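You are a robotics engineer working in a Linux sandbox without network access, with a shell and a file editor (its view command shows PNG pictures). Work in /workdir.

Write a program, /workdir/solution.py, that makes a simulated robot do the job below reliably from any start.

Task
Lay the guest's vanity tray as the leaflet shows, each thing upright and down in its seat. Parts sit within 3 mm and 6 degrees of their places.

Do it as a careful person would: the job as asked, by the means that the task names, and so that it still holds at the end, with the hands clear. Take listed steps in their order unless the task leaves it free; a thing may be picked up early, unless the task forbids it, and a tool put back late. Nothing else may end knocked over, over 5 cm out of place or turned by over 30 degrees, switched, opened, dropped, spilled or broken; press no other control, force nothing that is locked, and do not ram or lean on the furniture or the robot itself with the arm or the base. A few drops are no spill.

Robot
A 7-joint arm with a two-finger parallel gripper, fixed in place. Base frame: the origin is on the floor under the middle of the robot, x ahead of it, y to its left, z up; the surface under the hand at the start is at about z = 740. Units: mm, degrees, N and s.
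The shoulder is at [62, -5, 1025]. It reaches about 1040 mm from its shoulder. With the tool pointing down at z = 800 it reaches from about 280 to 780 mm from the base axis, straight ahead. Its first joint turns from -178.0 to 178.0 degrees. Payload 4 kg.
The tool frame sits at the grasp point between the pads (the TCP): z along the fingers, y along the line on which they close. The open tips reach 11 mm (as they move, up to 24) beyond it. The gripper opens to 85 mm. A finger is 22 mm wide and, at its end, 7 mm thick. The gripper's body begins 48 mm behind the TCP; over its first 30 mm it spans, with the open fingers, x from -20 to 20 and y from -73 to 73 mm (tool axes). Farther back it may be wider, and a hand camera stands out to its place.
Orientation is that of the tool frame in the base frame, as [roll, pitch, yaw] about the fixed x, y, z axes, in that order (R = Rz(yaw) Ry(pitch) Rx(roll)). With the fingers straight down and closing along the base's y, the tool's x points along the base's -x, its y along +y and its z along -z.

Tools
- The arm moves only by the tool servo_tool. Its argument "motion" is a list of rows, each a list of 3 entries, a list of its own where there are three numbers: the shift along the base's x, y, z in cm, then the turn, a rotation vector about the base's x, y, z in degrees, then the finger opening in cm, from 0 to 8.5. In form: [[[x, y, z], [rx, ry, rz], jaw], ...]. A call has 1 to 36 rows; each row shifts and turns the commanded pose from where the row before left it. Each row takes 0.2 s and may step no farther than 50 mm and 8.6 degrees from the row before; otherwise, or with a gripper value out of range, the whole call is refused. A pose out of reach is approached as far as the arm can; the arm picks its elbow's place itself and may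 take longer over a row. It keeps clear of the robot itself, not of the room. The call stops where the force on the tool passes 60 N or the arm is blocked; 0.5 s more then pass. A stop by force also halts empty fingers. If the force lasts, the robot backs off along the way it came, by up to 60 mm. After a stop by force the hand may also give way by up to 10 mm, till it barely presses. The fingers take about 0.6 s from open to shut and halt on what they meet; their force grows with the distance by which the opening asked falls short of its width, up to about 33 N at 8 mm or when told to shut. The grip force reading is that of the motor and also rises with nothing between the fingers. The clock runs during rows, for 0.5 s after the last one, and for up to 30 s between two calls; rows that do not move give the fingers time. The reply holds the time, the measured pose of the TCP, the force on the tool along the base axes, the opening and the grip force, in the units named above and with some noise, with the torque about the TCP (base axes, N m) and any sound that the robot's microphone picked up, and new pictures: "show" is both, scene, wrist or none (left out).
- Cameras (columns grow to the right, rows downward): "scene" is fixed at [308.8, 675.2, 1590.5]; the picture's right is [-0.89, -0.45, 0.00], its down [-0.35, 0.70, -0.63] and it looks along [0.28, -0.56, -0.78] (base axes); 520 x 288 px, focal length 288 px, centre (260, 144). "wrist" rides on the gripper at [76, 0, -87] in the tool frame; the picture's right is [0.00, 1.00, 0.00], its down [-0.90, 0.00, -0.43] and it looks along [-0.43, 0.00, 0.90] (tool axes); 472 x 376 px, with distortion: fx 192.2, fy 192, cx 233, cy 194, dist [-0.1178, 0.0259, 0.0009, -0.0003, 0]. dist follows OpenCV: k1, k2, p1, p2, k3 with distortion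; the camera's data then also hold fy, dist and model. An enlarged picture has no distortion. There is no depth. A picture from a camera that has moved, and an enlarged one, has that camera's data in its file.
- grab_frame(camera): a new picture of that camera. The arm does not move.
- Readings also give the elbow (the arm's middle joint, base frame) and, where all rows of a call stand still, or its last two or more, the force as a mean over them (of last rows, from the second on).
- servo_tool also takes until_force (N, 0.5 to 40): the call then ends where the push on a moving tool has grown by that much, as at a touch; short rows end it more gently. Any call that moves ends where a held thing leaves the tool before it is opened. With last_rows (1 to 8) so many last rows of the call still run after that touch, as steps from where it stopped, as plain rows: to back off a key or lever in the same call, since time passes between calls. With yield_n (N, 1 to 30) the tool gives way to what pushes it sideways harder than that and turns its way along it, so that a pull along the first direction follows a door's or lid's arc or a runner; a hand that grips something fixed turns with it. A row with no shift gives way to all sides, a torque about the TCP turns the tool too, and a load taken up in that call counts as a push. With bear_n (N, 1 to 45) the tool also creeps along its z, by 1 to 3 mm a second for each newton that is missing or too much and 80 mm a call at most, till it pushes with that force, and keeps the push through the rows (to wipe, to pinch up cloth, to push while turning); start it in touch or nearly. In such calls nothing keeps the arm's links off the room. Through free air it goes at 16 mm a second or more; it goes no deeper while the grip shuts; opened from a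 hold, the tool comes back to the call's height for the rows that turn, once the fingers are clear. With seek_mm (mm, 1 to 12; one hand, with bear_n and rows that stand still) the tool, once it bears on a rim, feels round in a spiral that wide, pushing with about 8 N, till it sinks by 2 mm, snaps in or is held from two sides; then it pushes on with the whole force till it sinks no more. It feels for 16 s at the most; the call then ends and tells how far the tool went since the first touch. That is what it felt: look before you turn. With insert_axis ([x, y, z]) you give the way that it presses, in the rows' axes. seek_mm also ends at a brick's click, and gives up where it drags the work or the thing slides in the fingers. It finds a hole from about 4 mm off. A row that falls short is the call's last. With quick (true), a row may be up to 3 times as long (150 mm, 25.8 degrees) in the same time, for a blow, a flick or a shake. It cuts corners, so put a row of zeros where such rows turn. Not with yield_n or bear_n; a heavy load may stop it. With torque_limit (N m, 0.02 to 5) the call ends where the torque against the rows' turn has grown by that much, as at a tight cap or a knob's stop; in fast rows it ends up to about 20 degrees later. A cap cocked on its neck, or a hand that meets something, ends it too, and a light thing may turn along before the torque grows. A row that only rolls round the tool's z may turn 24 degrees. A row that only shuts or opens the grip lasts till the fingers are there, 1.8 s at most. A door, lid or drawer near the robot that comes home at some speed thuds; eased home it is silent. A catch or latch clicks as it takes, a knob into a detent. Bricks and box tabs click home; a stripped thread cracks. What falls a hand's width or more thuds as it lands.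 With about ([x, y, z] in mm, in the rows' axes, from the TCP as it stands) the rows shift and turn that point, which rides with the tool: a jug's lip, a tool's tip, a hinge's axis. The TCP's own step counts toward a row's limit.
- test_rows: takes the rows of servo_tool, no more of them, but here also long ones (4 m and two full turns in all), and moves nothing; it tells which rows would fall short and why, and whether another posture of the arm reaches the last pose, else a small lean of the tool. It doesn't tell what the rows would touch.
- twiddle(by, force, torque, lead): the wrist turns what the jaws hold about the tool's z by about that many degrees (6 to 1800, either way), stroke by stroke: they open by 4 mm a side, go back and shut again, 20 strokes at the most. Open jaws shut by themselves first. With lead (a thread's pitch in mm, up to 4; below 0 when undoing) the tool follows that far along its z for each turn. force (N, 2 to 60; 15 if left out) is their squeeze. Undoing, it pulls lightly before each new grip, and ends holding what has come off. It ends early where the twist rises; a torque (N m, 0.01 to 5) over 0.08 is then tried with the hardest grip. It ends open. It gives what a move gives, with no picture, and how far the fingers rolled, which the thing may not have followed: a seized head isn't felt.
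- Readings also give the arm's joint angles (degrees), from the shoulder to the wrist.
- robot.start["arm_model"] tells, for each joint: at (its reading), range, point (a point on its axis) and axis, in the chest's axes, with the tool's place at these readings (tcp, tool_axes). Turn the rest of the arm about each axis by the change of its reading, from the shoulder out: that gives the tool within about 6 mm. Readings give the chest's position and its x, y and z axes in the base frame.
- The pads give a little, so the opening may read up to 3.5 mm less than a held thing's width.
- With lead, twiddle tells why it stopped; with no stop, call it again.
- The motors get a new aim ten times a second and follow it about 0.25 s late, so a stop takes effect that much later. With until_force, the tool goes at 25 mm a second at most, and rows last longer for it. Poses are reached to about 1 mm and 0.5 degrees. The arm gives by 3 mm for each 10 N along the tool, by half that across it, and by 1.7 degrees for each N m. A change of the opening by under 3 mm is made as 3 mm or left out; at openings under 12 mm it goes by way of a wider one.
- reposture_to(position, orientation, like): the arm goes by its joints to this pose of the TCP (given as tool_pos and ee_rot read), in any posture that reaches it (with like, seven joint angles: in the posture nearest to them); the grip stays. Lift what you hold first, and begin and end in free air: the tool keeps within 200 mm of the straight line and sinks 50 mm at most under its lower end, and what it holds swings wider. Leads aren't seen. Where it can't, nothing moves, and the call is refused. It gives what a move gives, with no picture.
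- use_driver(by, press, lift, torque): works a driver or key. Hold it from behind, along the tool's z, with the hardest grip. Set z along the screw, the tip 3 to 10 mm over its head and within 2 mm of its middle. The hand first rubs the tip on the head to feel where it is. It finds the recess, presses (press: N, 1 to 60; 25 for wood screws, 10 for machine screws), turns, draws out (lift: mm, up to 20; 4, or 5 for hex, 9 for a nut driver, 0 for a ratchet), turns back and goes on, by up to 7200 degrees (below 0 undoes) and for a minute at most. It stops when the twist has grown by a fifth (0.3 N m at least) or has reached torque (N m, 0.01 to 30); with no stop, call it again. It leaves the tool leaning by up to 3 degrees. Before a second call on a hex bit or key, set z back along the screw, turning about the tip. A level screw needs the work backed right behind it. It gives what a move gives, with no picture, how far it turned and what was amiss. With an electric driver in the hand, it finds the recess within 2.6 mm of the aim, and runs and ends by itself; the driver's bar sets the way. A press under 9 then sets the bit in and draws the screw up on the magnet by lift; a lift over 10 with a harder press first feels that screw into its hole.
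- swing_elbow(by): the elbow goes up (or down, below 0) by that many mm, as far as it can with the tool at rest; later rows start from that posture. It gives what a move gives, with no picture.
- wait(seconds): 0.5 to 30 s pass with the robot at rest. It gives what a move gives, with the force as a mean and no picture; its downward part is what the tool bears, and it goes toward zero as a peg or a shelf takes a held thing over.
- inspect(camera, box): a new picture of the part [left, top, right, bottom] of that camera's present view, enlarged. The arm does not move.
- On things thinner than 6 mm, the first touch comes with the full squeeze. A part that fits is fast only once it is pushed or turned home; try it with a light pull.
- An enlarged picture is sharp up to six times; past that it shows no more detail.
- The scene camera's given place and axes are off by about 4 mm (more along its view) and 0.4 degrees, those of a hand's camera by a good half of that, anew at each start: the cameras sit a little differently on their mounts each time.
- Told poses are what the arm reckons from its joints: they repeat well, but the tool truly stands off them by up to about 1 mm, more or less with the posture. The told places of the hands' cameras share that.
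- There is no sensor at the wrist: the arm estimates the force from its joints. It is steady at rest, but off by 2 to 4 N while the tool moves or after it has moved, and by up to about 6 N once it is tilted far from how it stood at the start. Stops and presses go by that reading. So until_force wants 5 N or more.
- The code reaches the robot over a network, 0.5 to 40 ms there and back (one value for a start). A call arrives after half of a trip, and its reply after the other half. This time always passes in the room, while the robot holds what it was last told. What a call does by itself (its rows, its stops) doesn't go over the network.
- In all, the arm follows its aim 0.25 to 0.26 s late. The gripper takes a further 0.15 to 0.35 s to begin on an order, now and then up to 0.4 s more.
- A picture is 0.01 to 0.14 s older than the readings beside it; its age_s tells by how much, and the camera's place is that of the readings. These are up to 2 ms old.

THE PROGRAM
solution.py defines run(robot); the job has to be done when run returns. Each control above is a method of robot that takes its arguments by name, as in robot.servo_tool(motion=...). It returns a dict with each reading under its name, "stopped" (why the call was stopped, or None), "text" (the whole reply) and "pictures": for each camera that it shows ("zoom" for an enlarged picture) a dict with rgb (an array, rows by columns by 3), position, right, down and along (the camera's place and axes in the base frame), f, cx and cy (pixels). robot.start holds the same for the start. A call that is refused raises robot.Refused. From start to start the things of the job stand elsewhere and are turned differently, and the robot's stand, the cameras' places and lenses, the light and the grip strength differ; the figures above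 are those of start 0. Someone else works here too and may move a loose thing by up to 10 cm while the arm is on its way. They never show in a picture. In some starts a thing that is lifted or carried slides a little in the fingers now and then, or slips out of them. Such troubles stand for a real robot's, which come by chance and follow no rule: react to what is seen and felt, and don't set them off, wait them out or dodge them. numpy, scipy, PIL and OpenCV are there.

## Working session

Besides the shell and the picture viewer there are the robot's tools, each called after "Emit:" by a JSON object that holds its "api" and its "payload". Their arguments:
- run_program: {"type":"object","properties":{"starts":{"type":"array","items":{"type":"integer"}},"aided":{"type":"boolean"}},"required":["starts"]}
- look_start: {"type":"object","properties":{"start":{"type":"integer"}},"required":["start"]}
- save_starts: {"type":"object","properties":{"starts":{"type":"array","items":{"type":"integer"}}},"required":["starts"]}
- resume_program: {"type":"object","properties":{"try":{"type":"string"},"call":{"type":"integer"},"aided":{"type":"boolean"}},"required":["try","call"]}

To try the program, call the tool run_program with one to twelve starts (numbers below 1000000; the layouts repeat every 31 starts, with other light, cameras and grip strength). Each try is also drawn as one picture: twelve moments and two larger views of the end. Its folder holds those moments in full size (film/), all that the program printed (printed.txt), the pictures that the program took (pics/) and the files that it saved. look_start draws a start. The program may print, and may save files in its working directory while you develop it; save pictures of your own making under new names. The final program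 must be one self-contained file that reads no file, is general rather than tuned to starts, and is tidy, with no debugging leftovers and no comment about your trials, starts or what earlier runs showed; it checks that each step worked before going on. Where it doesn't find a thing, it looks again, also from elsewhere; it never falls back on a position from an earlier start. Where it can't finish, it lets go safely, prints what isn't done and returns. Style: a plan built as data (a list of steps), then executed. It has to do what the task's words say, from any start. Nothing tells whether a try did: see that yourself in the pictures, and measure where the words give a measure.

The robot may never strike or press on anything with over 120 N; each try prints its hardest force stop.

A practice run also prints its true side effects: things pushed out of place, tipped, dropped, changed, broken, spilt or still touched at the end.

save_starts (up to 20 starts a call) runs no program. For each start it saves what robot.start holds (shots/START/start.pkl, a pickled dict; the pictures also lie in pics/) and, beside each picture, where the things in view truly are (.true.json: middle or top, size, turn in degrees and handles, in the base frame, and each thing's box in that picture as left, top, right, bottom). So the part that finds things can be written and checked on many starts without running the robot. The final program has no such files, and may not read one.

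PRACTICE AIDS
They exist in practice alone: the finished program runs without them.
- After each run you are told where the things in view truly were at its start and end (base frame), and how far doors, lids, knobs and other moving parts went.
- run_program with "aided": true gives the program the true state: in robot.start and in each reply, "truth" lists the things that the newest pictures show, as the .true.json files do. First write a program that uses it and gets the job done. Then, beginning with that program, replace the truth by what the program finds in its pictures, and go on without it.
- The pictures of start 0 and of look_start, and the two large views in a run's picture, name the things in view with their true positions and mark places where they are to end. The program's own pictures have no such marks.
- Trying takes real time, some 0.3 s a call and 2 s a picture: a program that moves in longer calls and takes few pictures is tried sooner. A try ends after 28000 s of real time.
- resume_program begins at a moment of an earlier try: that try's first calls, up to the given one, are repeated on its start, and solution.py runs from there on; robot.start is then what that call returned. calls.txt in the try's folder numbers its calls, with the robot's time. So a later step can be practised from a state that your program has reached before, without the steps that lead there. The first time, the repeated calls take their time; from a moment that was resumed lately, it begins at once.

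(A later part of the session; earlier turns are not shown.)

```bash
cd /workdir/dev; cat m3_vision.py
```

```text
# ---------------------------------------------------------------- seeing

# Log brightness, log red/green and log green/blue relative to the table top: mean and Cholesky factor.
COLOURS = {
    "table": ((0, 0, 0), (0.15, 0, 0.013, -0.003, 0.001, 0.017)),
    "slate": ((-0.63, -0.1, -0.18), (0.2, 0, 0.016, -0.001, 0.005, 0.02)),
    "wood": ((-0.3, 0.1, 0.19), (0.27, -0.021, 0.023, -0.039, 0.038, 0.037)),
    "brown": ((-0.92, 0.19, 0.08), (0.389, -0.021, 0.067, -0.048, 0.076, 0.033)),
    "teal": ((-1.1, -0.82, -0.17), (0.376, 0.201, 0.196, 0.001, 0.003, 0.03)),
    "yellow": ((0.05, -0.01, 0.09), (0.232, -0.002, 0.016, -0.007, 0.007, 0.023)),
    "pink": ((-0.49, 0.26, -0.2), (0.249, -0.006, 0.053, 0.001, -0.011, 0.032)),
    "pale": ((-0.25, -0.06, -0.1), (0.33, 0.001, 0.016, -0.006, 0.008, 0.021)),
    "paper": ((0.24, -0.055, -0.118), (0.11, 0, 0.016, 0, 0.005, 0.018)),
    "black": ((-1.6, -0.05, -0.07), (0.25, 0, 0.03, 0, 0, 0.05)),
}


def colour_densities(tones):
    densities = []
    for mean, factor in COLOURS.values():
        lower = np.zeros((3, 3))
        lower[np.tril_indices(3)] = factor
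        square = np.sum(((tones - np.float32(mean)) @ np.linalg.inv(lower).T.astype(np.float32)) ** 2, -1)
        densities.append((1 + square / 5) ** -4 / np.float32(np.linalg.det(lower)))
    return np.stack(densities, -1)


def hidden_from(eye, points, things):
    """Which points are behind things, given as {name: pose}."""
    hidden = np.zeros(len(points), bool)
    for name, place in things.items():
        back = inverse(place)
        for solid in THINGS[name].solids:
            hidden |= solid.hides(carry(back, eye), carry(back, points), 1.2)
    return hidden


class Camera:
    """What has been learnt about a camera: how it is off its told place, and its tint."""

    def __init__(self, name, first):
        self.name, self.lens = name, first
        self.offset = np.eye(4)
        self.tint = None


class Picture:
    """An undistorted picture, with the hand's pose and opening when it was taken."""

    def __init__(self, camera, data, hand, opening):
        self.camera, self.rgb, self.hand, self.opening = camera, data["rgb"], hand, opening
        axes = np.stack([data["right"], data["down"], data["along"]], 1)
        self.told = pose(data["position"], Rotation.from_matrix(axes).as_matrix())
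        self.f, self.centre = data["f"], np.array([data["cx"], data["cy"]]) - 0.5
        self.size = np.array(self.rgb.shape[1::-1], float)

    @property
    def eye(self):
        return self.told @ self.camera.offset

    def project(self, points):
        p = carry(inverse(self.eye), points)
        return self.centre + self.f * p[..., :2] / np.maximum(p[..., 2:], 1.0)

    def on_level(self, pixels, z):
        """Where the rays of these pixels come down to height z."""
        flat_rays = (np.asarray(pixels, float) - self.centre) / self.f
        rays = np.concatenate([flat_rays, np.ones_like(flat_rays[..., :1])], -1) @ self.eye[:3, :3].T
        return self.eye[:3, 3] + rays * (z - self.eye[2, 3]) / np.minimum(rays[..., 2:], -1e-3)

    def inside(self, pixels, border=0):
        return np.all((pixels >= border) & (pixels <= self.size - 1 - border), -1)

    def scale(self, point):
        """Pixels to the millimetre at this point."""
        return self.f / max(carry(inverse(self.eye), point)[2], 1.0)

    def hidden(self, points, others):
        """Which points are behind the hand or behind other things."""
        eye, back = self.eye[:3, 3], inverse(self.hand)
        fingers = [solid.hides(carry(back, eye), carry(back, points), 1.2) for solid in hand_solids(self.opening)]
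        return hidden_from(eye, points, others) | np.any(fingers, 0)

    def outlines(self, solids, place):
        return [cv2.convexHull(self.project(carry(place, solid.hull)).astype(np.float32))[:, 0] for solid in solids]

    def cover(self, solids, place):
        mask = np.zeros(self.rgb.shape[:2], np.uint8)
        for outline in self.outlines(solids, place):
            cv2.fillConvexPoly(mask, np.round(np.clip(outline, -5000, 5000)).astype(np.int32), 1)
        return mask > 0

    @cached_property
    def slopes(self):
        """The picture's slopes along its columns and rows, in units of its grain."""
        smooth = cv2.GaussianBlur(self.rgb.astype(np.float32), (0, 0), 0.8)
        slopes = [cv2.Sobel(smooth, cv2.CV_32F, *d, scale=1 / 8) for d in ((1, 0), (0, 1))]
        grain = max(float(np.median(np.linalg.norm(slopes[0], axis=2))), 0.8)
        return [slope / grain for slope in slopes]

    @cached_property
    def colours(self):
        """For each pixel, the odds of each colour."""
        logs = np.log(cv2.GaussianBlur(self.rgb.astype(np.float32), (0, 0), 0.8) + 8)
        tones = np.stack([logs.mean(2), logs[..., 0] - logs[..., 1], logs[..., 1] - logs[..., 2]], -1)
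        if self.camera.tint is None:
            self.camera.tint = self.table_tint(tones)
        some = tones[::8, ::8].reshape(-1, 3)
        zeros = [np.float32([level, *self.camera.tint]) for level in np.arange(4.5, 6.3, 0.08)]
        zero = max(zeros, key=lambda z: np.log(colour_densities(some - z).sum(-1) + 30).sum())
        densities = colour_densities(tones - zero)
        return densities / (densities.sum(-1, keepdims=True) + 0.3)

    def table_tint(self, tones):
        """The hue of the commonest bright tone within the arm's reach ahead."""
        rows, columns = np.mgrid[0:tones.shape[0]:5, 0:tones.shape[1]:5]
        ground = self.on_level(np.stack([columns, rows], -1), TABLE_Z)
        tones = tones[rows, columns][(ground[..., 0] > 420) & (np.hypot(ground[..., 0], ground[..., 1]) < 950)]
        tones = tones[tones[:, 0] > np.percentile(tones[:, 0], 45)]
        near = np.exp(-np.sum(((tones[::10, None] - tones) / [0.25, 0.025, 0.04]) ** 2, 2))
        weight = near[near.sum(1).argmax()]
        return (weight @ tones / weight.sum())[1:]

    def odds(self, colour):
        return self.colours[..., list(COLOURS).index(colour)]

    def votes(self, name):
        """For each pixel, how much its colour speaks for (above 0) or against this thing."""
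        return self.colours @ np.float32([THINGS[name].colours.get(colour, -1) for colour in COLOURS])

    def ridges(self, pixels, normals, reach, count):
        """The strongest edges across each pixel's normal: their offsets and strengths from 0 to 1."""
        steps = np.arange(-reach - 1, reach + 1.1, 0.5 if reach < 12 else 1.0)
        along = normals[:, ::-1] * [1, -1]
        gx = gy = 0
        for side in (-2, 0, 2):
            grid = ((pixels + side * along)[:, None] + steps[:, None] * normals[:, None]).astype(np.float32)
            gx = gx + cv2.remap(self.slopes[0], grid, None, cv2.INTER_LINEAR) / 3
            gy = gy + cv2.remap(self.slopes[1], grid, None, cv2.INTER_LINEAR) / 3
        nx, ny = normals[:, 0, None, None], normals[:, 1, None, None]
        across, askew = np.linalg.norm(gx * nx + gy * ny, axis=2), np.linalg.norm(gx * ny - gy * nx, axis=2)
        before, here, after = across[:, :-2], across[:, 1:-1], across[:, 2:]
        strength = np.maximum(here - 1.5 * askew[:, 1:-1] - 1, 0) * (here >= before) * (here > after)
        offset = steps[1:-1] + (steps[1] - steps[0]) / 2 * (before - after) / np.minimum(before - 2 * here + after, -1e-6)
        best = np.argsort(-strength, axis=1)[:, :count]
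        strength = np.take_along_axis(strength, best, 1)
        return np.take_along_axis(offset, best, 1) * (strength > 0), strength / (strength + 3)

    def edges(self, name, place, others):
        """The thing's visible edge points: in space, in the picture, and their normals there."""
        thing = THINGS[name]
        eye = carry(inverse(place), self.eye[:3, 3])
        step = np.clip(thing.radius / 25, 1.5, 4)
        points, tangents, probes = map(np.vstack, zip(*(solid.edges(eye, step) for solid in thing.solids)))
        probes = probes + 0.35 * unit(eye - probes)
        seen = ~np.any([solid.hides(eye, probes, -0.45 * solid.rounding) for solid in thing.solids], 0)
        points, tangents = carry(place, points[seen]), tangents[seen] @ place[:3, :3].T
        pixels = self.project(points)
        run = self.project(points + tangents) - pixels
        seen = self.inside(pixels, 5) & ~self.hidden(points + 2 * unit(self.eye[:3, 3] - points), others)
        seen &= np.linalg.norm(run, axis=1) > 0.25 * self.scale(place[:3, 3])
        return points[seen], pixels[seen], unit(run[seen])[:, ::-1] * [1, -1]


@dataclass
class Fit:
    pose: np.ndarray
    quality: float = 0.0    # the share of the thing's visible edges that the pictures bear out
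    score: float = 0.0      # how closely they do
    count: int = 0          # the number of edge points


def fit_edges(pictures, name, guess, spread, others, frame=None):
    """Moves a thing from `guess` till its edges meet those of the pictures.

    `spread` tells how far the guess may be off: along x, y, z and about them, in `frame` if one is given.
    """
    spread = np.array(spread, float)
    if frame is None:
        frame = pose(carry(guess, THINGS[name].middle))
    others = {other: place for other, place in others.items() if other != name}
    random = np.random.default_rng(0)

    def moved(u):
        return frame @ pose(u[:3] * spread[:3], turn(*(u[3:] * spread[3:]))) @ inverse(frame) @ guess

    u = np.zeros(6)
    for scatter, starts in ((1.0, 160), (0.3, 50), (0.0, 1), (0.0, 1)):
        slopes, offsets, strengths = [], [], []
        for picture in pictures:
            points, pixels, normals = picture.edges(name, moved(u), others)
            if len(points) < 8:
                continue
            if starts > 1 and len(points) > 260:
                some = np.linspace(0, len(points) - 1, 260).astype(int)
                points, pixels, normals = points[some], pixels[some], normals[some]
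            local = carry(inverse(moved(u)), points)
            slope = np.stack([np.sum((picture.project(carry(moved(u + 0.01 * e), local)) - pixels) * normals, 1) * 100
                              for e in np.eye(6)], 1)
            reach = min(2.5 * scatter * np.linalg.norm(slope, axis=1).max(), 90) + 4
            offset, strength = picture.ridges(pixels, normals, round(reach), 10 if starts > 1 else 3)
            slopes.append(slope)
            offsets.append(np.pad(offset, ((0, 0), (0, 10 - offset.shape[1]))))
            strengths.append(np.pad(strength, ((0, 0), (0, 10 - offset.shape[1]))))
        if not slopes:
            return Fit(guess)
        slope, offset, strength = (np.vstack(a).astype(np.float32) for a in (slopes, offsets, strengths))
        change = scatter * random.normal(size=(starts, 6)) * (np.arange(starts) > 0)[:, None]
        widest = max(0.3 * scatter * np.median(np.linalg.norm(slope, axis=1)), 1.3)
        for width in np.geomspace(widest, 1.0 if starts > 1 else 0.8, 8 if starts > 1 else 5):
            shift = (change @ slope.T).astype(np.float32)
            pull = strength * np.exp(-0.5 * ((offset - shift[..., None]) / np.float32(width)) ** 2)
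            weight = pull.max(2)
            target = offset[np.arange(len(offset)), pull.argmax(2)]
            weighted = weight[..., None] * slope * (100 / len(slope) / width ** 2)
            normal = weighted.transpose(0, 2, 1) @ slope + np.eye(6)
            change = np.linalg.solve(normal, (np.sum(weighted * target[..., None], 1) - u)[..., None])[..., 0]
        best = np.argmax(weight.mean(1) - 0.004 * np.sum((u + change) ** 2, 1))
        u = u + change[best]
    enough = min(len(slope) / 40, 1.0)
    return Fit(moved(u), enough * float(np.mean(weight[best] > 0.2)), enough * float(np.mean(weight[best])), len(slope))


def colour_match(pictures, name, place, others):
    """How well the colours at a pose suit the thing, from -1 to 1; 0.5 if too little of it shows to tell."""
    points, votes = carry(place, THINGS[name].core), []
    for picture in pictures:
        pixels = picture.project(points)
        seen = picture.inside(pixels) & ~picture.hidden(points, {other: p for other, p in others.items() if other != name})
        columns, rows = np.round(pixels[seen]).astype(int).T
        votes += list(picture.votes(name)[rows, columns])
    return np.mean(votes) if len(votes) > len(points) / 4 else 0.5


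def match_outlines(picture, name, votes, seed, attitudes, perch=0):
    """Slides the thing's outline, in each attitude, over the votes round a seed; gives (score, pose) pairs.

    `perch` is how far above the floor the thing is taken to rest.
    """
    thing = THINGS[name]
    scale = picture.scale(seed)
    shrink = min(1.0, (50 if thing.radius > 80 else 24) / (thing.radius * scale))
    half = int(2.3 * thing.radius * scale * shrink) + 3
    origin = picture.project(seed) - half / shrink
    patch = cv2.warpAffine(cv2.blur(votes, (int(1 / shrink),) * 2), np.c_[np.eye(2) / shrink, origin], (2 * half + 1,) * 2,
                           flags=cv2.INTER_LINEAR | cv2.WARP_INVERSE_MAP)
    found = []
    for axes in attitudes:
        place = thing.resting(seed[0], seed[1], TABLE_Z + (0 if name == TRAY else 4) + perch, axes)
        outlines = [(outline - origin) * shrink for outline in picture.outlines(thing.solids, place)]
        corner = np.floor(np.vstack(outlines).min(0)) - 4
        size = (np.ceil(np.vstack(outlines).max(0)) - corner + 5).astype(int)
        if size.max() >= len(patch):
            continue
        inner = np.zeros(size[::-1], np.uint8)
        for outline in outlines:
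            cv2.fillConvexPoly(inner, np.round((outline - corner) * 16).astype(np.int32), 1, shift=4)
        band = cv2.dilate(inner, np.ones((7, 7))) - inner
        score = (cv2.matchTemplate(patch, inner.astype(np.float32), cv2.TM_CCORR) / inner.sum()
                 - cv2.matchTemplate(np.maximum(patch, 0), band.astype(np.float32), cv2.TM_CCORR) / band.sum())
        _, top, _, where = cv2.minMaxLoc(score)
        middle = carry(place, thing.middle)
        there = picture.on_level(picture.project(middle) + (where - corner) / shrink, middle[2])
        found.append((top, shifted(place, there - middle)))
    return sorted(found, key=lambda pair: -pair[0])


def attitudes_of(name, fallen):
    """The axes in which a thing is looked for: a list for each way that it can lie."""
    thing = THINGS[name]
    if name == LEAFLET:
        return [[turn(0, 0, yaw) @ turn(-29.5, 0, 0) for yaw in range(-150, -29, 6)]]
    spans = {(0, 0, 0): 90 if name == TRAY else max(thing.period, 1)}
    if fallen:
        spans.update(dict.fromkeys(thing.ways, thing.period or 360))
    pitch = 5 if thing.radius > 80 else 12
    return [[turn(0, 0, yaw) @ turn(*way) for yaw in range(0, span, pitch)] for way, span in spans.items()]


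def open_votes(picture, name, others):
    """The colour votes for a thing, and the mask of the hand and the other things, where there are none."""
    masked = picture.cover(hand_solids(picture.opening), picture.hand)
    for other in set(others) - {name, TRAY}:
        masked |= picture.cover(THINGS[other].solids, others[other])
    return np.where(masked, np.float32(-0.1), picture.votes(name)), masked


def spot(picture, name, others, allowed, fallen=False):
    """Looks for a thing all over a picture; gives (merit, pose) pairs, the best first."""
    thing = THINGS[name]
    votes, masked = open_votes(picture, name, others)
    level = TABLE_Z + thing.height / 2
    scale = picture.scale(picture.on_level(picture.size / 2, level))
    if name == LEAFLET:     # its print counts as paper
        votes = cv2.morphologyEx(votes, cv2.MORPH_CLOSE, np.ones((int(35 * scale) * 2 + 1,) * 2))
    blur = min(thing.radius / 4, 12 if name in (TRAY, LEAFLET) else 7) * scale
    heat = cv2.GaussianBlur(sum(picture.odds(c) for c, vote in thing.colours.items() if vote >= 1) * ~masked, (0, 0), blur)
    rows, columns = np.mgrid[0:heat.shape[0]:3, 0:heat.shape[1]:3]
    ground = picture.on_level(np.stack([columns, rows], -1), level)
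    heat = heat[rows, columns] * allowed(ground)
    rough = []
    for attitudes in attitudes_of(name, fallen):
        matches, left = [], heat.copy()
        while left.max() > 0.12 and len(matches) < 18:
            seed = ground[np.unravel_index(left.argmax(), left.shape)]
            left[np.linalg.norm(ground - seed, axis=-1) < 0.9 * thing.radius] = 0
            matches += match_outlines(picture, name, votes, seed, attitudes)[:3]
        rough += sorted(matches, key=lambda pair: -pair[0])[:3 if fallen else 2]
    found = []
    for score, place in rough:
        if score < 0.05:
            continue
        closer = match_outlines(picture, name, votes, carry(place, thing.middle), [place[:3, :3]])
        score, place = closer[0] if closer else (score, place)
        if not allowed(carry(place, thing.middle)):
            continue
        leaning = fallen and 10 < tilt_of(place) < 80
        doubt = 0.15 if leaning and thing.height > 60 else 0    # a tall part seldom comes to rest leaning
        wide, loose = 8 if name in (TRAY, LEAFLET) else 3, 7 if leaning else 0
        spread = (wide, wide, 2, loose, loose, 4 if thing.period or tilt_of(place) > 10 else 0)
        variants = {TRAY: [flat(0, 0, 0, yaw) for yaw in (0, 90, 180, 270)],
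                    LEAFLET: [flat(x, 0, 0) for x in range(-120, 121, 20)]}
        for variant in variants.get(name, [np.eye(4)]):
            fit = fit_edges([picture], name, place @ variant, spread, others)
            sink = 0 if fallen else max(fit.pose[2, 3] - FLOORS["slate"], 0)
            found.append((min(score, 1.0) + fit.quality - doubt, shifted(fit.pose, -sink * UP)))
    return sorted(found, key=lambda pair: -pair[0])


def fit_any_way(pictures, name, guess, others, perch):
    """The best fit of a part that may lie any way near a guess, at that height; to lie flat is likelier than to lean."""
    def fitted(places, spread):
        return sorted((fit_edges(pictures, name, place, spread, others) for place in places), key=lambda fit: -fit.score)

    middle, guesses = carry(guess, THINGS[name].middle), []
    for picture in pictures:
        votes = open_votes(picture, name, others)[0]
        for attitudes in attitudes_of(name, True):
            guesses += [place for _, place in match_outlines(picture, name, votes, middle, attitudes, perch)[:1]]
    near = [place for place in guesses if np.linalg.norm(carry(place, THINGS[name].middle) - middle) < 120]
    lying = fitted(near, (5, 5, 3, 0, 0, 8))
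    leaning = fitted([guess] + [fit.pose for fit in lying[:4]], (5, 5, 6, 10, 10, 10))[0]
    leaning = fit_edges(pictures, name, leaning.pose, (3, 3, 3, 6, 6, 3), others)
    return lying[0] if lying and lying[0].score > leaning.score - 0.06 else leaning


def mouth_first(pictures, name, place, others):
    """The pose of a hollow part, with its ends swapped if its mouth shows better at the other one."""
    ends = [place, place @ THINGS[name].flip]
    fits = [fit_edges(pictures, name, end, (1, 1, 1, 0, 0, 1), others) for end in ends]
    return ends[np.argmax([fit.count * (fit.score - 0.25) for fit in fits])]


def tidied(name, place):
    """Of the poses that look the same, the most upright; a round thing is spun till its x is level."""
    thing = THINGS[name]
    if place[2, 2] < 0 and len(thing.solids) == 1 and thing.solids[0].hole is None:
        place = place @ thing.flip
    return place if thing.period else place @ flat(0, 0, 0, -np.degrees(np.arctan2(place[2, 0], place[2, 1])))


def bare_floor(pictures, colour):
    """A grid of points on the floor of this colour, and which of them some picture shows bare."""
    xs, ys = np.mgrid[250:850:5, -650:800:5]
    ground = np.stack([xs, ys, np.full(xs.shape, FLOORS[colour])], -1)
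    bare = np.zeros(ground.shape[:2], bool)
    for picture in pictures:
        edges = cv2.dilate(np.linalg.norm(np.dstack(picture.slopes), axis=2), np.ones((5, 5))) > 7
        odds = picture.odds(colour) * ~edges * ~picture.cover(hand_solids(picture.opening), picture.hand)
        bare |= cv2.remap(odds, picture.project(ground).astype(np.float32), None, cv2.INTER_LINEAR) > 0.5
    return ground, bare


def free_spots(pictures):
    """Points on the table or on a parts tray with bare floor round them, each with the points where that floor ends."""
    spots = []
    for colour in ("table", "slate"):
        ground, bare = bare_floor(pictures, colour)
        clearance = 5 * cv2.distanceTransform(np.pad(bare, 1).astype(np.uint8), cv2.DIST_L2, 5)[1:-1, 1:-1]
        border = ground[(clearance > 0) & (clearance < 6)]
        clearance[np.abs(np.linalg.norm(ground[..., :2], axis=-1) - 570) > 140] = 0
        while clearance.max() > (55 if len(spots) > 1 else 40):
            middle = ground[np.unravel_index(clearance.argmax(), clearance.shape)]
            spots.append((middle, border[np.linalg.norm(border - middle, axis=1) < 120]))
            clearance[np.linalg.norm(ground - middle, axis=-1) < 100] = 0
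    return spots


def table_outline(picture, known):
    """The table top's outline in the base frame, grown by what this picture shows of it."""
    top = cv2.morphologyEx((picture.odds("table") > 0.6).astype(np.uint8), cv2.MORPH_OPEN, np.ones((13, 13)))
    rows, columns = np.nonzero(top)
    ground = picture.on_level(np.stack([columns, rows], 1), TABLE_Z)[:, :2]
    ground = np.vstack([known, ground[(ground[:, 0] > 250) & (np.linalg.norm(ground, axis=1) < 1100)]])
    return cv2.convexHull(ground.astype(np.float32))[:, 0] if len(ground) else known


def inset(outline, points):
    """How far points lie within a convex outline."""
    inward = unit(np.roll(outline, -1, 0) - outline)[:, ::-1] * [-1, 1]
    return np.min(points[..., :2] @ inward.T - np.sum(outline * inward, 1), -1, initial=1000)


def calibrate(pictures, tray, others):
    """Finds how the hand's camera sits on its mount from views of the tray; gives the tray's pose."""
    camera = pictures[0].camera
    for spread in ((4, 4, 3, 0.5, 0.5, 1.5), (1, 1, 1, 0.3, 0.3, 0.5)):
        sights = []
        for picture in pictures:
            fit = fit_edges([picture], TRAY, tray, spread, others)
            if fit.quality < 0.45:
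                raise Mishap("the tray does not show where it was")
            points = picture.edges(TRAY, fit.pose, others)[0][::10]
            sights.append((picture, carry(inverse(fit.pose), points), picture.project(points)))

        def misfit(u):
            camera.offset = pose(u[:3], turn(*u[3:6]))
            place = flat(u[6], u[7], TABLE_Z + u[8], u[9])
            errors = [(picture.project(carry(place, points)) - pixels).ravel() / np.sqrt(len(points))
                      for picture, points, pixels in sights]
            return np.concatenate(errors + [0.3 * u[:3] / 3, 0.3 * u[3:6] / 0.3, [0.3 * u[8] / 0.5]])

        solution = least_squares(misfit, [0, 0, 0, 0, 0, 0, *tray[:2, 3], 0, yaw_of(tray)]).x
        if np.linalg.norm(misfit(solution)) > 6:
            camera.offset = np.eye(4)
            raise Mishap("the views of the tray disagree")
        tray = flat(solution[6], solution[7], TABLE_Z, solution[9])
    return tray
```

```bash
cd /workdir/dev; cat m4_arm.py; cat m5_world.py | head -170
```

```text
# ---------------------------------------------------------------- moving

SHOULDER = np.array([60.0, 0.0, 1025.0])
UPPER_ARM, FOREARM, HAND_LENGTH = 420.8, 314.3, 309.5
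TRAVEL_Z = 905.0        # the empty hand clears everything on the table at this height
NECK_SLIDE = 35.0       # about how far a bottle slides before its neck is between the fingers


def tool_axes(heading, lean=0.0):
    """Fingers down with the camera toward the heading, and leaning to point that way."""
    return turn(0, 0, heading) @ turn(0, -lean, 0) @ np.diag([1.0, -1.0, -1.0])


def bearing(hand):
    return np.degrees(np.arctan2(hand[1, 3], hand[0, 3] - SHOULDER[0]))


def twist(hand):
    """How far the last joint is turned at this pose, roughly."""
    x, y = hand[:3, 0], hand[:3, 1]
    return wrap(np.degrees(np.arctan2(x[1] + y[0], x[0] - y[1])) - bearing(hand))


def in_reach(hand):
    wrist = hand[:3, 3] - HAND_LENGTH * hand[:3, 2] - SHOULDER
    span = np.linalg.norm(wrist)
    if not 330 < span < 712 or np.hypot(wrist[0], wrist[1]) < 170 or abs(twist(hand)) > 140:
        return False
    dip = np.arccos((span ** 2 + FOREARM ** 2 - UPPER_ARM ** 2) / (2 * span * FOREARM))
    forearm = np.cos(dip) * unit(wrist) - np.sin(dip) * unit(UP - wrist * wrist[2] / span ** 2)
    return forearm @ hand[:3, 2] > np.cos(np.radians(108))


def at_height(hand, z):
    """The pose above this one at height z, drawn toward the robot if that brings it into reach."""
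    high = shifted(hand, (z - hand[2, 3]) * UP)
    inward = turn(0, 0, bearing(hand)) @ [-1, 0, 0]
    return next(filter(in_reach, (shifted(high, pull * inward) for pull in range(0, 41, 5))), high)


class Arm:
    def __init__(self, robot):
        self.robot = robot
        self.jaw = 85.0
        self.held = None    # the pose of what is held, in the tool frame
        self.read(robot.start)
        self.aim = self.hand

    def read(self, reply):
        self.hand = pose(reply["tool_pos"], Rotation.from_euler("xyz", reply["ee_rot"], degrees=True).as_matrix())
        self.opening, self.joints = reply["opening"], reply["joint angles"]
        self.force = np.linalg.norm(reply["force"])
        return reply["stopped"]

    def send(self, poses, **options):
        """Commands the hand through poses; tells why it was stopped, if it was."""
        rows = [[((b - a)[:3, 3] / 10).tolist(), rotvec(b[:3, :3] @ a[:3, :3].T).tolist(), self.jaw / 10]
                for a, b in zip([self.aim] + poses, poses)]
        width = self.opening
        for first in range(0, len(rows), 36):
            stopped = self.read(self.robot.servo_tool(motion=rows[first:first + 36], **options))
            if stopped:
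                break
        # Rows count from the commanded pose, which the hand meets only to a millimetre.
        self.aim = self.hand if stopped or self.miss(poses[-1]) > 2.5 else self.way(poses[-1], self.hand)[0](0.25)
        if self.held is not None and (self.opening < self.jaw + 1.5 or "left the tool" in (stopped or "")):
            self.held = None
            raise Mishap("the part slipped out of the fingers")
        if self.held is not None and self.opening < width - 4:
            self.held = self.held @ pose(-NECK_SLIDE * UP)
            raise Mishap("the part slid till the fingers caught it by its neck")
        return stopped

    def way(self, start, goal):
        """A straight way as a function of the share gone, and the turn on it; it never winds the last joint up."""
        wound = twist(start) if abs(twist(start)) < 150 else self.joints[6] + wrap(twist(start) - self.joints[6])
        swing = twist(goal) + bearing(goal) - wound - bearing(start)
        hinge = np.cross(start[:3, 2], goal[:3, 2])
        lean = unit(hinge) * np.degrees(np.arctan2(np.linalg.norm(hinge), start[:3, 2] @ goal[:3, 2]))
        roll = wrap(yaw_of(start[:3, :3].T @ turn(*-lean) @ goal[:3, :3]) + swing) - swing

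        def at(share):
            return pose(start[:3, 3] + share * (goal - start)[:3, 3],
                        turn(*(share * lean)) @ start[:3, :3] @ turn(0, 0, share * roll))
        return at, abs(roll) + np.linalg.norm(lean)

    def glide(self, goal, stride=40.0, **options):
        """Moves straight to a pose with a soft start and end, by `stride` mm a row at most."""
        at, angle = self.way(self.aim, goal)
        need = max(np.linalg.norm((goal - self.aim)[:3, 3]) / stride, angle / 7.5)
        paces = [1.0]
        while sum(paces) / max(paces) < need or (len(paces) < 3 and need > 0.3):
            count = len(paces) + 1
            paces = [min(i + 1, count - i, 3) for i in range(count)]
        return self.send([at(share) for share in np.cumsum(paces) / sum(paces)], **options)

    def miss(self, goal):
        return max(np.linalg.norm((goal - self.hand)[:3, 3]), np.linalg.norm(rotvec(goal[:3, :3] @ self.hand[:3, :3].T)))

    def go(self, goal, stride=40.0, within_mm=2.0, **options):
        """Moves to a pose, and checks that it got there."""
        for _ in range(3):
            if self.glide(goal, stride, **options) or self.force > 14:
                raise Mishap("the arm met something on its way")
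            if self.miss(goal) < within_mm:
                return
        if self.miss(goal) > 3:
            raise Mishap("the arm does not get where it should")

    def rise_to(self, z, stride=25.0):
        if self.hand[2, 3] < z - 2:
            self.go(at_height(self.aim, z), stride, within_mm=3)

    def withdraw(self):
        """Lifts the hand over everything, and straightens the arm if it has drifted into a twisted posture."""
        if max(abs(self.joints[2]), abs(self.joints[4])) > 70 or self.joints[5] < 0:
            self.glide(at_height(self.aim, max(self.aim[2, 3], TRAVEL_Z + 90)), 25)
            heading = bearing(self.hand)
            self.read(self.robot.reposture_to(position=(turn(0, 0, heading) @ [520, 0, 1020]).tolist(),
                                              orientation=[180, 0, heading], like=[heading, 25, 0, 80, 0, 75, 0]))
            self.aim = self.hand
        self.rise_to(TRAVEL_Z)

    def park(self):
        """Takes the hand well clear of the table."""
        heading = bearing(self.hand)
        self.go(pose(turn(0, 0, heading) @ [500, 0, 1020], tool_axes(heading)), within_mm=10)

    def press(self, goal, force):
        """Lowers the hand to a pose and beyond till it meets that force, then eases off."""
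        beyond = shifted(goal, -(1 + 0.6 * force) * UP)
        if not self.glide(beyond, 2.5, until_force=force):
            self.aim = beyond
            self.ease_off(goal)

    def bear_down(self, goal, force):
        """Builds up a heavy push on what is at a pose, in stages, then eases off.

        Under such a load the arm gives outward, so the push is aimed a little inward.
        """
        for depth in (26, 31, 36):
            beyond = shifted(goal, depth * turn(0, 0, bearing(goal)) @ [-0.15, 0, -1])
            if self.glide(beyond, 2.5):
                return
            self.aim = beyond
            if self.force > force or (self.hand - goal)[2, 3] < -4:
                break
        self.ease_off(goal)

    def ease_off(self, goal):
        """Takes the push away, with the hand over a pose at the height that it has reached."""
        self.send([shifted(goal, (self.hand - goal)[2, 3] * UP)])

    def drag(self, start, end, force):
        """Sets the hand on what is at one pose, and draws it to another with about that force."""
        for goal, stride in ((start, 2.5), (end, 5)):
            beyond = shifted(goal, -0.9 * force * UP)
            if self.glide(beyond, stride, until_force=2 * force):
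                return
            self.aim = beyond
        self.ease_off(end)

    def feel_in(self, force):
        """Feels round for the seat on whose rim the held part bears, and pushes the part in."""
        self.send([self.aim] * 4, bear_n=force, seek_mm=2.5, insert_axis=[0, 0, -1])

    def grip(self, opening):
        self.jaw = float(np.clip(opening, 0, 85))
        self.send([self.aim])


# ---------------------------------------------------------------- knowing what stands where

SURVEY = [(520, azimuth) for azimuth in (-20, 10, 40)]
WIDER_SURVEY = [(600, -35), (600, 55), (400, 55), (400, 10), (400, -35), (650, 10)]
LEAFLET_SURVEY = [(680, 10, 70), (680, -15, 70), (680, 35, 70)]
WIDE_BOX = [63, 40, 403, 310]
FOUND, FAINT = 1.2, 1.0     # the merit from which a thing counts as spotted, at once and as a last resort
PERCHES = (16, 32, 48, 80)  # the heights above the floor at which a part may have come to rest on other things
WRONG_COLOUR = -0.6         # the colour match below which a thing is not there


def ahead(points):
    return (points[..., 0] > 500) & (np.linalg.norm(points[..., :2], axis=-1) < 1250)


class World:
    """The poses of the things, and the looks that keep them up to date."""

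    def __init__(self, robot, arm):
        self.robot, self.arm = robot, arm
        self.scene, self.wrist = (Camera(name, robot.start["pictures"][name]) for name in ("scene", "wrist"))
        self.mount = inverse(arm.hand) @ self.picture_of(self.wrist, self.wrist.lens).told
        self.table = np.zeros((0, 2))   # the table top's outline
        self.places = {}        # name: pose
        self.laid = {}          # name: pose in the tray's frame, of the parts that are in their seats
        self.vague = set()      # parts that have fallen or sit askew, and are yet to be measured
        self.spots = []         # free, level places to set a part down
        self.tried = []         # points where a part has been set down
        self.bumps = []         # points where a finger met something unseen
        self.ledges = {}        # name: the height below which the fingers pinch something else along with that part
        self.creep = np.zeros(2)    # the sum of the tray's small shifts, which come from the hand's pushes

    def note(self, name, place):
        shift = (place - self.places.get(name, place))[:2, 3]
        if name == TRAY and np.linalg.norm(shift) < 12:
            self.creep += shift
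        self.places[name] = place
        if name == TRAY:
            self.places.update({part: place @ local for part, local in self.laid.items()})

    def middle_of(self, name):
        return carry(self.places[name], THINGS[name].middle)

    def stands(self, name):
        """Whether a part is known to stand upright on the table or on a tray's floor."""
        return name not in self.vague and tilt_of(self.places[name]) < 1 and self.places[name][2, 3] < TABLE_Z + 8

    def is_astray(self, name):
        """Whether a part is known to be neither in its seat nor standing ready beside the vanity tray."""
        if name in self.laid or name not in self.places:
            return False
        return not self.stands(name) or np.abs(carry(inverse(self.places[TRAY]), self.middle_of(name))).max() < 100

    def is_tray_creeping(self):
        return np.linalg.norm(self.creep) > 40

    def has_seat(self, step):
        """Whether what a part goes into is in its place."""
        return step.base == TRAY or step.base in self.laid

    def seat_of(self, step, yaw=0.0):
        return self.places[step.base] @ flat(*step.seat, yaw)

    def is_covered(self, name):
        """Whether a part that has been laid is hidden by the one that goes into it."""
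        tops = [step for step in PLAN if step.base == name and step.part in self.places and self.has_seat(step)]
        return any(np.linalg.norm(carry(self.places[step.part] - self.seat_of(step), THINGS[step.part].middle)) < 30
                   for step in tops)

    def rise_of(self, step, place):
        """How high a part at this pose stands over its seat; infinite if it is not in line with it."""
        x, y, z = carry(place - self.seat_of(step), THINGS[step.part].middle)
        return z if np.hypot(x, y) < 4 and tilt_of(place) < 15 else np.inf

    def room(self, points, but=()):
        """How far points are from the floor and from the known things but some."""
        floor, gaps = FLOORS["slate"], [np.linalg.norm(points - bump, axis=1) - 5 for bump in self.bumps]
        for name, place in self.places.items():
            thing, local = THINGS[name], carry(inverse(place), points)
            beyond = np.linalg.norm(local - thing.middle, axis=1).min() - thing.radius
            if name in STEPS and beyond < 5:
                floor = np.clip(carry(place, thing.hull)[:, 2].min(), TABLE_Z, floor)
            if name not in but and beyond < 60:
                gaps += [solid.distance(local) - (20 if name == LEAFLET else 0) for solid in thing.solids]
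        return np.min(gaps + [points[:, 2] - floor], 0)

    def neighbours(self, name):
        """The parts within a finger's reach of this one that can be lifted by themselves, the nearest first."""
        hull, gaps = carry(self.places[name], THINGS[name].hull), {}
        bound = {part for part in self.laid if STEPS[part].tight or self.is_covered(part)}
        for other in set(STEPS) & set(self.places) - {name} - bound:
            local = carry(inverse(self.places[other]), hull)
            gaps[other] = min(solid.distance(local).min() for solid in THINGS[other].solids)
        return sorted((other for other in gaps if gaps[other] < 40), key=gaps.get)

    # -------- pictures

    def picture_of(self, camera, data):
        return Picture(camera, data, self.arm.hand, self.arm.opening)

    def zoom(self, camera, box):
        return self.picture_of(camera, self.robot.inspect(camera=camera.name, box=box)["pictures"]["zoom"])

    def look_at(self, points, margin=30.0):
        """A picture from the hand that takes in these points."""
        lens, local = self.wrist.lens, carry(inverse(self.arm.hand @ self.mount), points)
        depth = np.maximum(local[:, 2:], 30)
        pixels = np.vstack([[lens["cx"], lens["cy"]] + lens["f"] * (local[:, :2] + m) / depth for m in (-margin, margin)])
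        size = np.array(lens["rgb"].shape[1::-1])
        half = size * np.clip((np.ptp(pixels, axis=0) / size).max(), 0.36, 0.74) / 2
        middle = np.clip((pixels.min(0) + pixels.max(0)) / 2, half + 20, size - half - 20)
        return self.zoom(self.wrist, [int(v) for v in (*(middle - half), *(middle + half))])

    def look_at_thing(self, name, margin=30.0):
        return self.look_at(carry(self.places[name], THINGS[name].hull), margin)

    def view_from(self, radius, azimuth, lean=20):
        self.arm.withdraw()
        self.arm.go(pose(turn(0, 0, azimuth) @ [radius, 0, 1020], tool_axes(azimuth, lean)), 45, within_mm=10)
        picture = self.zoom(self.wrist, WIDE_BOX)
        self.table = table_outline(picture, self.table)
        return picture

    def views_of(self, name, twists, margin, slants=(0,)):
        """Pictures of a thing from several sides, beginning with the nearest; a slant makes the view flatter."""
        self.arm.withdraw()
        middle, pictures = self.middle_of(name), []
        outward = turn(0, 0, bearing(pose(middle)))
        for turned in sorted(twists, reverse=bool(twist(self.arm.hand) > 0)):
            for slant, lean in product(slants, range(0, 51, 5)):
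                axes = outward @ turn(0, -lean, 0) @ tool_axes(turned)
                back, lens = -axes @ turn(0, -slant, 0) @ self.mount[:3, 2], axes @ self.mount[:3, 3]
                hand = pose(middle + back * (TRAVEL_Z + lens[2] - middle[2]) / back[2] - lens, axes)
                if in_reach(hand) and self.room(carry(hand, hand_points(85)[0])).min() > 15:
                    self.arm.go(hand, within_mm=10)
                    pictures.append(self.look_at_thing(name, margin))
                    break
        if len(pictures) < 2:
            raise Mishap(f"the {name} cannot be viewed from two sides")
        return pictures

    # -------- searching

    def spot_all(self, pictures, names, fallen=False, allowed=None, least=FOUND):
        """Finds those of these things that are missing, the surest first, so that no two take the same place."""
        def best(name):
            found = [pair for picture in pictures for pair in spot(
                picture, name, self.places, allowed or (lambda points: inset(self.table, points) > 8), fallen)]
            return max(found, key=lambda pair: pair[0], default=(0.0, None))

        first = {name: best(name) for name in names if name not in self.places}
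        for rank, name in enumerate(sorted(first, key=lambda name: -first[name][0])):
            merit, place = best(name) if rank else first[name]
            if merit > least:
                self.note(name, place)

    def search(self, pictures, names, fallen):
        """Looks for things in the pictures, and from elsewhere for those that do not show."""
        self.spot_all(pictures, names, fallen)
        for view in WIDER_SURVEY:
            if set(names) - set(self.places):
                pictures = pictures + [self.view_from(*view)]
                self.spot_all(pictures[-1:], names, fallen)
        self.spot_all(pictures, names, fallen, least=FAINT)

    def survey(self):
        """Finds the table, the leaflet, the tray and the parts, and learns how the hand's camera sits."""
        self.places = {}
        picture = self.picture_of(self.scene, self.scene.lens)
        self.table = table_outline(picture, self.table)
```

```bash
cd /workdir/dev; cat m5_world.py | tail -n +171
```

```text
        self.spot_all([picture], [LEAFLET], allowed=ahead)
        pictures = [self.view_from(*view) for view in SURVEY]
        for view in LEAFLET_SURVEY:
            if LEAFLET not in self.places:
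                self.spot_all([self.view_from(*view)], [LEAFLET], allowed=ahead)
        self.search(pictures, [TRAY] + [step.part for step in PLAN], False)
        if TRAY not in self.places:
            raise Mishap("the tray does not show")
        self.spots = free_spots(pictures)
        self.note(TRAY, calibrate(self.views_of(TRAY, (-80, 0, 80), 15), self.places[TRAY], self.places))

    def take_stock(self):
        """After a mishap, finds out anew where everything is."""
        pictures = [self.view_from(*view) for view in SURVEY]
        if TRAY not in self.places or not any(self.measure(picture, TRAY, 5) for picture in pictures):
            for name in [TRAY, *self.laid]:
                self.places.pop(name, None)
            self.search(pictures, [TRAY], False)
            if TRAY not in self.places:
                raise Mishap("the tray does not show")
        self.spots = free_spots(pictures)
        for name in set(self.places) - {TRAY, LEAFLET} - set(self.laid) - self.vague:
            nearest = min(pictures, key=lambda p: np.linalg.norm(p.project(self.middle_of(name)) - p.centre))
            if not self.measure(nearest, name, 4):
                del self.places[name]
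        self.review([step for step in PLAN if step.part in self.laid or step.part not in self.places])
        missing = [step.part for step in PLAN if step.part not in self.places]
        self.search(pictures, missing, True)
        self.vague.update(missing)

    def clutter_round(self, name):
        """Points, level with a flat part, where the floor that it lies on is not bare; none if it lies on something."""
        place, middle = self.places[name], self.middle_of(name)
        underside = carry(place, THINGS[name].hull)[:, 2].min()
        colour = min(("table", "slate"), key=lambda colour: abs(FLOORS[colour] - underside))
        ground, bare = bare_floor([self.view_from(*view) for view in SURVEY], colour)
        points = ground[~bare & (underside < FLOORS[colour] + 3)] * [1, 1, 0] + middle[2] * UP
        gaps = THINGS[name].solids[0].distance(carry(inverse(place), points))
        return points[(gaps > 8) & (gaps < 150)]

    # -------- measuring

    def measure(self, picture, name, spread, *rivals):
        """Measures a thing at rest near its known place, or near a rival that fits better; tells whether it is there."""
        round_one = not THINGS[name].period and tilt_of(self.places[name]) < 10
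        turned = 0 if round_one else min(spread, 50 * spread / THINGS[name].radius)
        fits = [fit_edges([picture], name, place, (spread, spread, 0, 0, 0, turned), self.places)
                for place in (self.places[name], *rivals)]
        fit = max(fits, key=lambda fit: fit.score + 0.02 * (fit is fits[0]))
        match = colour_match([picture], name, fit.pose, self.places)
        there = match > WRONG_COLOUR and fit.quality > np.interp(match, [-0.3, 0.15], [0.7, 0.45])
        if there:
            self.note(name, fit.pose)
        return there

    def floor_under(self, picture, name):
        """The height of what a part stands on, told by the colour round its foot."""
        place = self.places[name]
        ring = carry(place, Solid.ring(np.add(THINGS[name].solids[0].outline, 5), 3)[0])
        pixels = picture.project(ring[~picture.hidden(ring, self.places)])
        columns, rows = np.round(pixels[picture.inside(pixels)]).astype(int).T
        odds = {colour: picture.odds(colour)[rows, columns].sum() for colour in FLOORS}
        odds["slate"] *= 2
        return FLOORS[max(odds, key=odds.get)] if max(odds.values()) > 3 else place[2, 3]

    def sight(self, name):
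        """Looks at a part again, and follows it if it has been moved."""
        picture, place = self.look_at_thing(name), self.places[name]
        # A part that has been slid along itself still meets most of its old edges; its colour shows the shift.
        votes = open_votes(picture, name, self.places)[0]
        rivals = [shifted(place, (seen - place)[:3, 3] * [1, 1, 0])
                  for _, seen in match_outlines(picture, name, votes, self.middle_of(name), [place[:3, :3]])]
        if not self.measure(picture, name, 5, *rivals):
            before, stood = self.middle_of(name), self.stands(name)
            del self.places[name]
            picture = self.zoom(self.wrist, WIDE_BOX)
            self.spot_all([picture], [name], not stood, lambda points: np.linalg.norm(points - before, axis=-1) < 140)
            if name not in self.places:
                raise Mishap(f"the {name} is gone from its place")
        if self.stands(name):
            lift = self.floor_under(picture, name) - self.places[name][2, 3]
            if abs(lift) > 0.3:
                self.places[name] = shifted(self.places[name], lift * UP)
                self.measure(picture, name, 3)

    def trace(self, name):
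        """Measures, from all sides, a part that may lie any way."""
        thing = THINGS[name]
        pictures = self.views_of(name, (-125, -45, 45, 125), 60)
        fit = fit_any_way(pictures, name, self.places[name], self.places, 0)
        for perch in PERCHES:
            if fit.quality < 0.65:
                higher = fit_any_way(pictures, name, self.places[name], self.places, perch)
                fit = higher if higher.score > fit.score + 0.03 else fit
        place = fit.pose
        if fit.quality < 0.5 or colour_match(pictures, name, place, self.places) < WRONG_COLOUR:
            del self.places[name]
            raise Mishap(f"the {name} cannot be made out")
        if thing.solids[0].hole is not None:
            if abs(place[2, 2]) < 0.7:
                self.places[name] = place
                along = np.degrees(np.arctan2(place[1, 2], place[0, 2])) - bearing(place)
                pictures = self.views_of(name, np.clip(wrap(along + np.array([0, 180])), -125, 125), 30, (18, 9, 0))
            place = mouth_first(pictures, name, place, self.places)
        place = tidied(name, place)
        floor = min(FLOORS.values(), key=lambda z: abs(z - place[2, 3]))
        if tilt_of(place) < 3 and abs(floor - place[2, 3]) < 2.5:
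            place = thing.resting(*carry(place, thing.middle)[:2], floor, turn(0, 0, yaw_of(place)))
        self.places[name] = place
        self.vague.discard(name)

    def review(self, steps):
        """Gives views of the tray from three sides; keeps as laid only those of these parts that are in their seats."""
        pictures = self.views_of(TRAY, (-80, 0, 80), 25)
        spread = (3, 3, 0.7, 0.15, 0.15, 1)
        fits = [fit_edges([picture], TRAY, self.places[TRAY], spread, self.places) for picture in pictures]
        if min(fit.quality for fit in fits) < 0.4:
            raise Mishap("the tray is gone from its place")
        tray = np.mean([fit.pose for fit in fits], 0)
        self.note(TRAY, flat(*tray[:2, 3], TABLE_Z, yaw_of(tray)))
        for picture, fit in zip(pictures, fits):
            picture.told = self.places[TRAY] @ inverse(fit.pose) @ picture.told
        for step in reversed(steps):
            if not self.is_covered(step.part) and not self.seated(pictures, step):
                self.laid.pop(step.part, None)
                self.vague.add(step.part)
        return pictures

    def fit_freely(self, pictures, step):
        """Measures a part that is in or over its seat, without taking it to be level and down."""
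        name, seat, turned = step.part, self.seat_of(step), 2 if THINGS[step.part].period else 0
        askew = fit_edges(pictures, name, shifted(seat, 5 * UP), (4, 4, 4, 14, 14, turned), self.places)
        return max((fit_edges(pictures, name, guess, (3, 3, 4, 4, 4, turned), self.places)
                    for guess in (shifted(seat, 3 * UP), askew.pose)), key=lambda fit: fit.count * fit.score)

    def seated(self, pictures, step):
        """Notes a part as laid if the pictures show it in its seat, and not rather above it."""
        name, thing = step.part, THINGS[step.part]
        if not self.has_seat(step):
            return False
        seat, turned = self.seat_of(step), 1 if thing.period else 0
        snug = fit_edges(pictures, name, seat, (step.play / 2, step.play / 2, 0, 0, 0, turned), self.places)
        free = self.fit_freely(pictures, step)
        match, sharp = colour_match(pictures, name, snug.pose, self.places), max(snug.quality, free.quality) > 0.5
        perched = step.base != TRAY and match > 0
        if match < WRONG_COLOUR or not (sharp or perched):
            self.places.pop(name, None)
            return False
        better = free.count * free.score > (1.0 if step.tight else 1.5) * snug.count * snug.score
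        raised = better and carry(free.pose - seat, thing.middle)[2] > 2.5
        self.places[name] = free.pose if raised or snug.quality < 0.5 else snug.pose
        return sharp and self.accept(step)

    def accept(self, step):
        """Notes a part as laid if its measured pose is that of its seat."""
        if not self.has_seat(step):
            return False
        seat, thing = self.seat_of(step), THINGS[step.part]
        off = inverse(seat) @ self.places[step.part]
        x, y, z = carry(off, thing.middle) - thing.middle
        turned = abs(wrap(yaw_of(off), thing.period)) if thing.period else 0
        if np.hypot(x, y) > 2.2 or z > 2.2 or max(tilt_of(off), turned) > 5:
            return False
        self.places[step.part] = seat @ flat(*np.clip([x, y], -step.play, step.play), 0, yaw_of(off))
        self.laid[step.part] = inverse(self.places[TRAY]) @ self.places[step.part]
        self.vague.discard(step.part)
        return True
```

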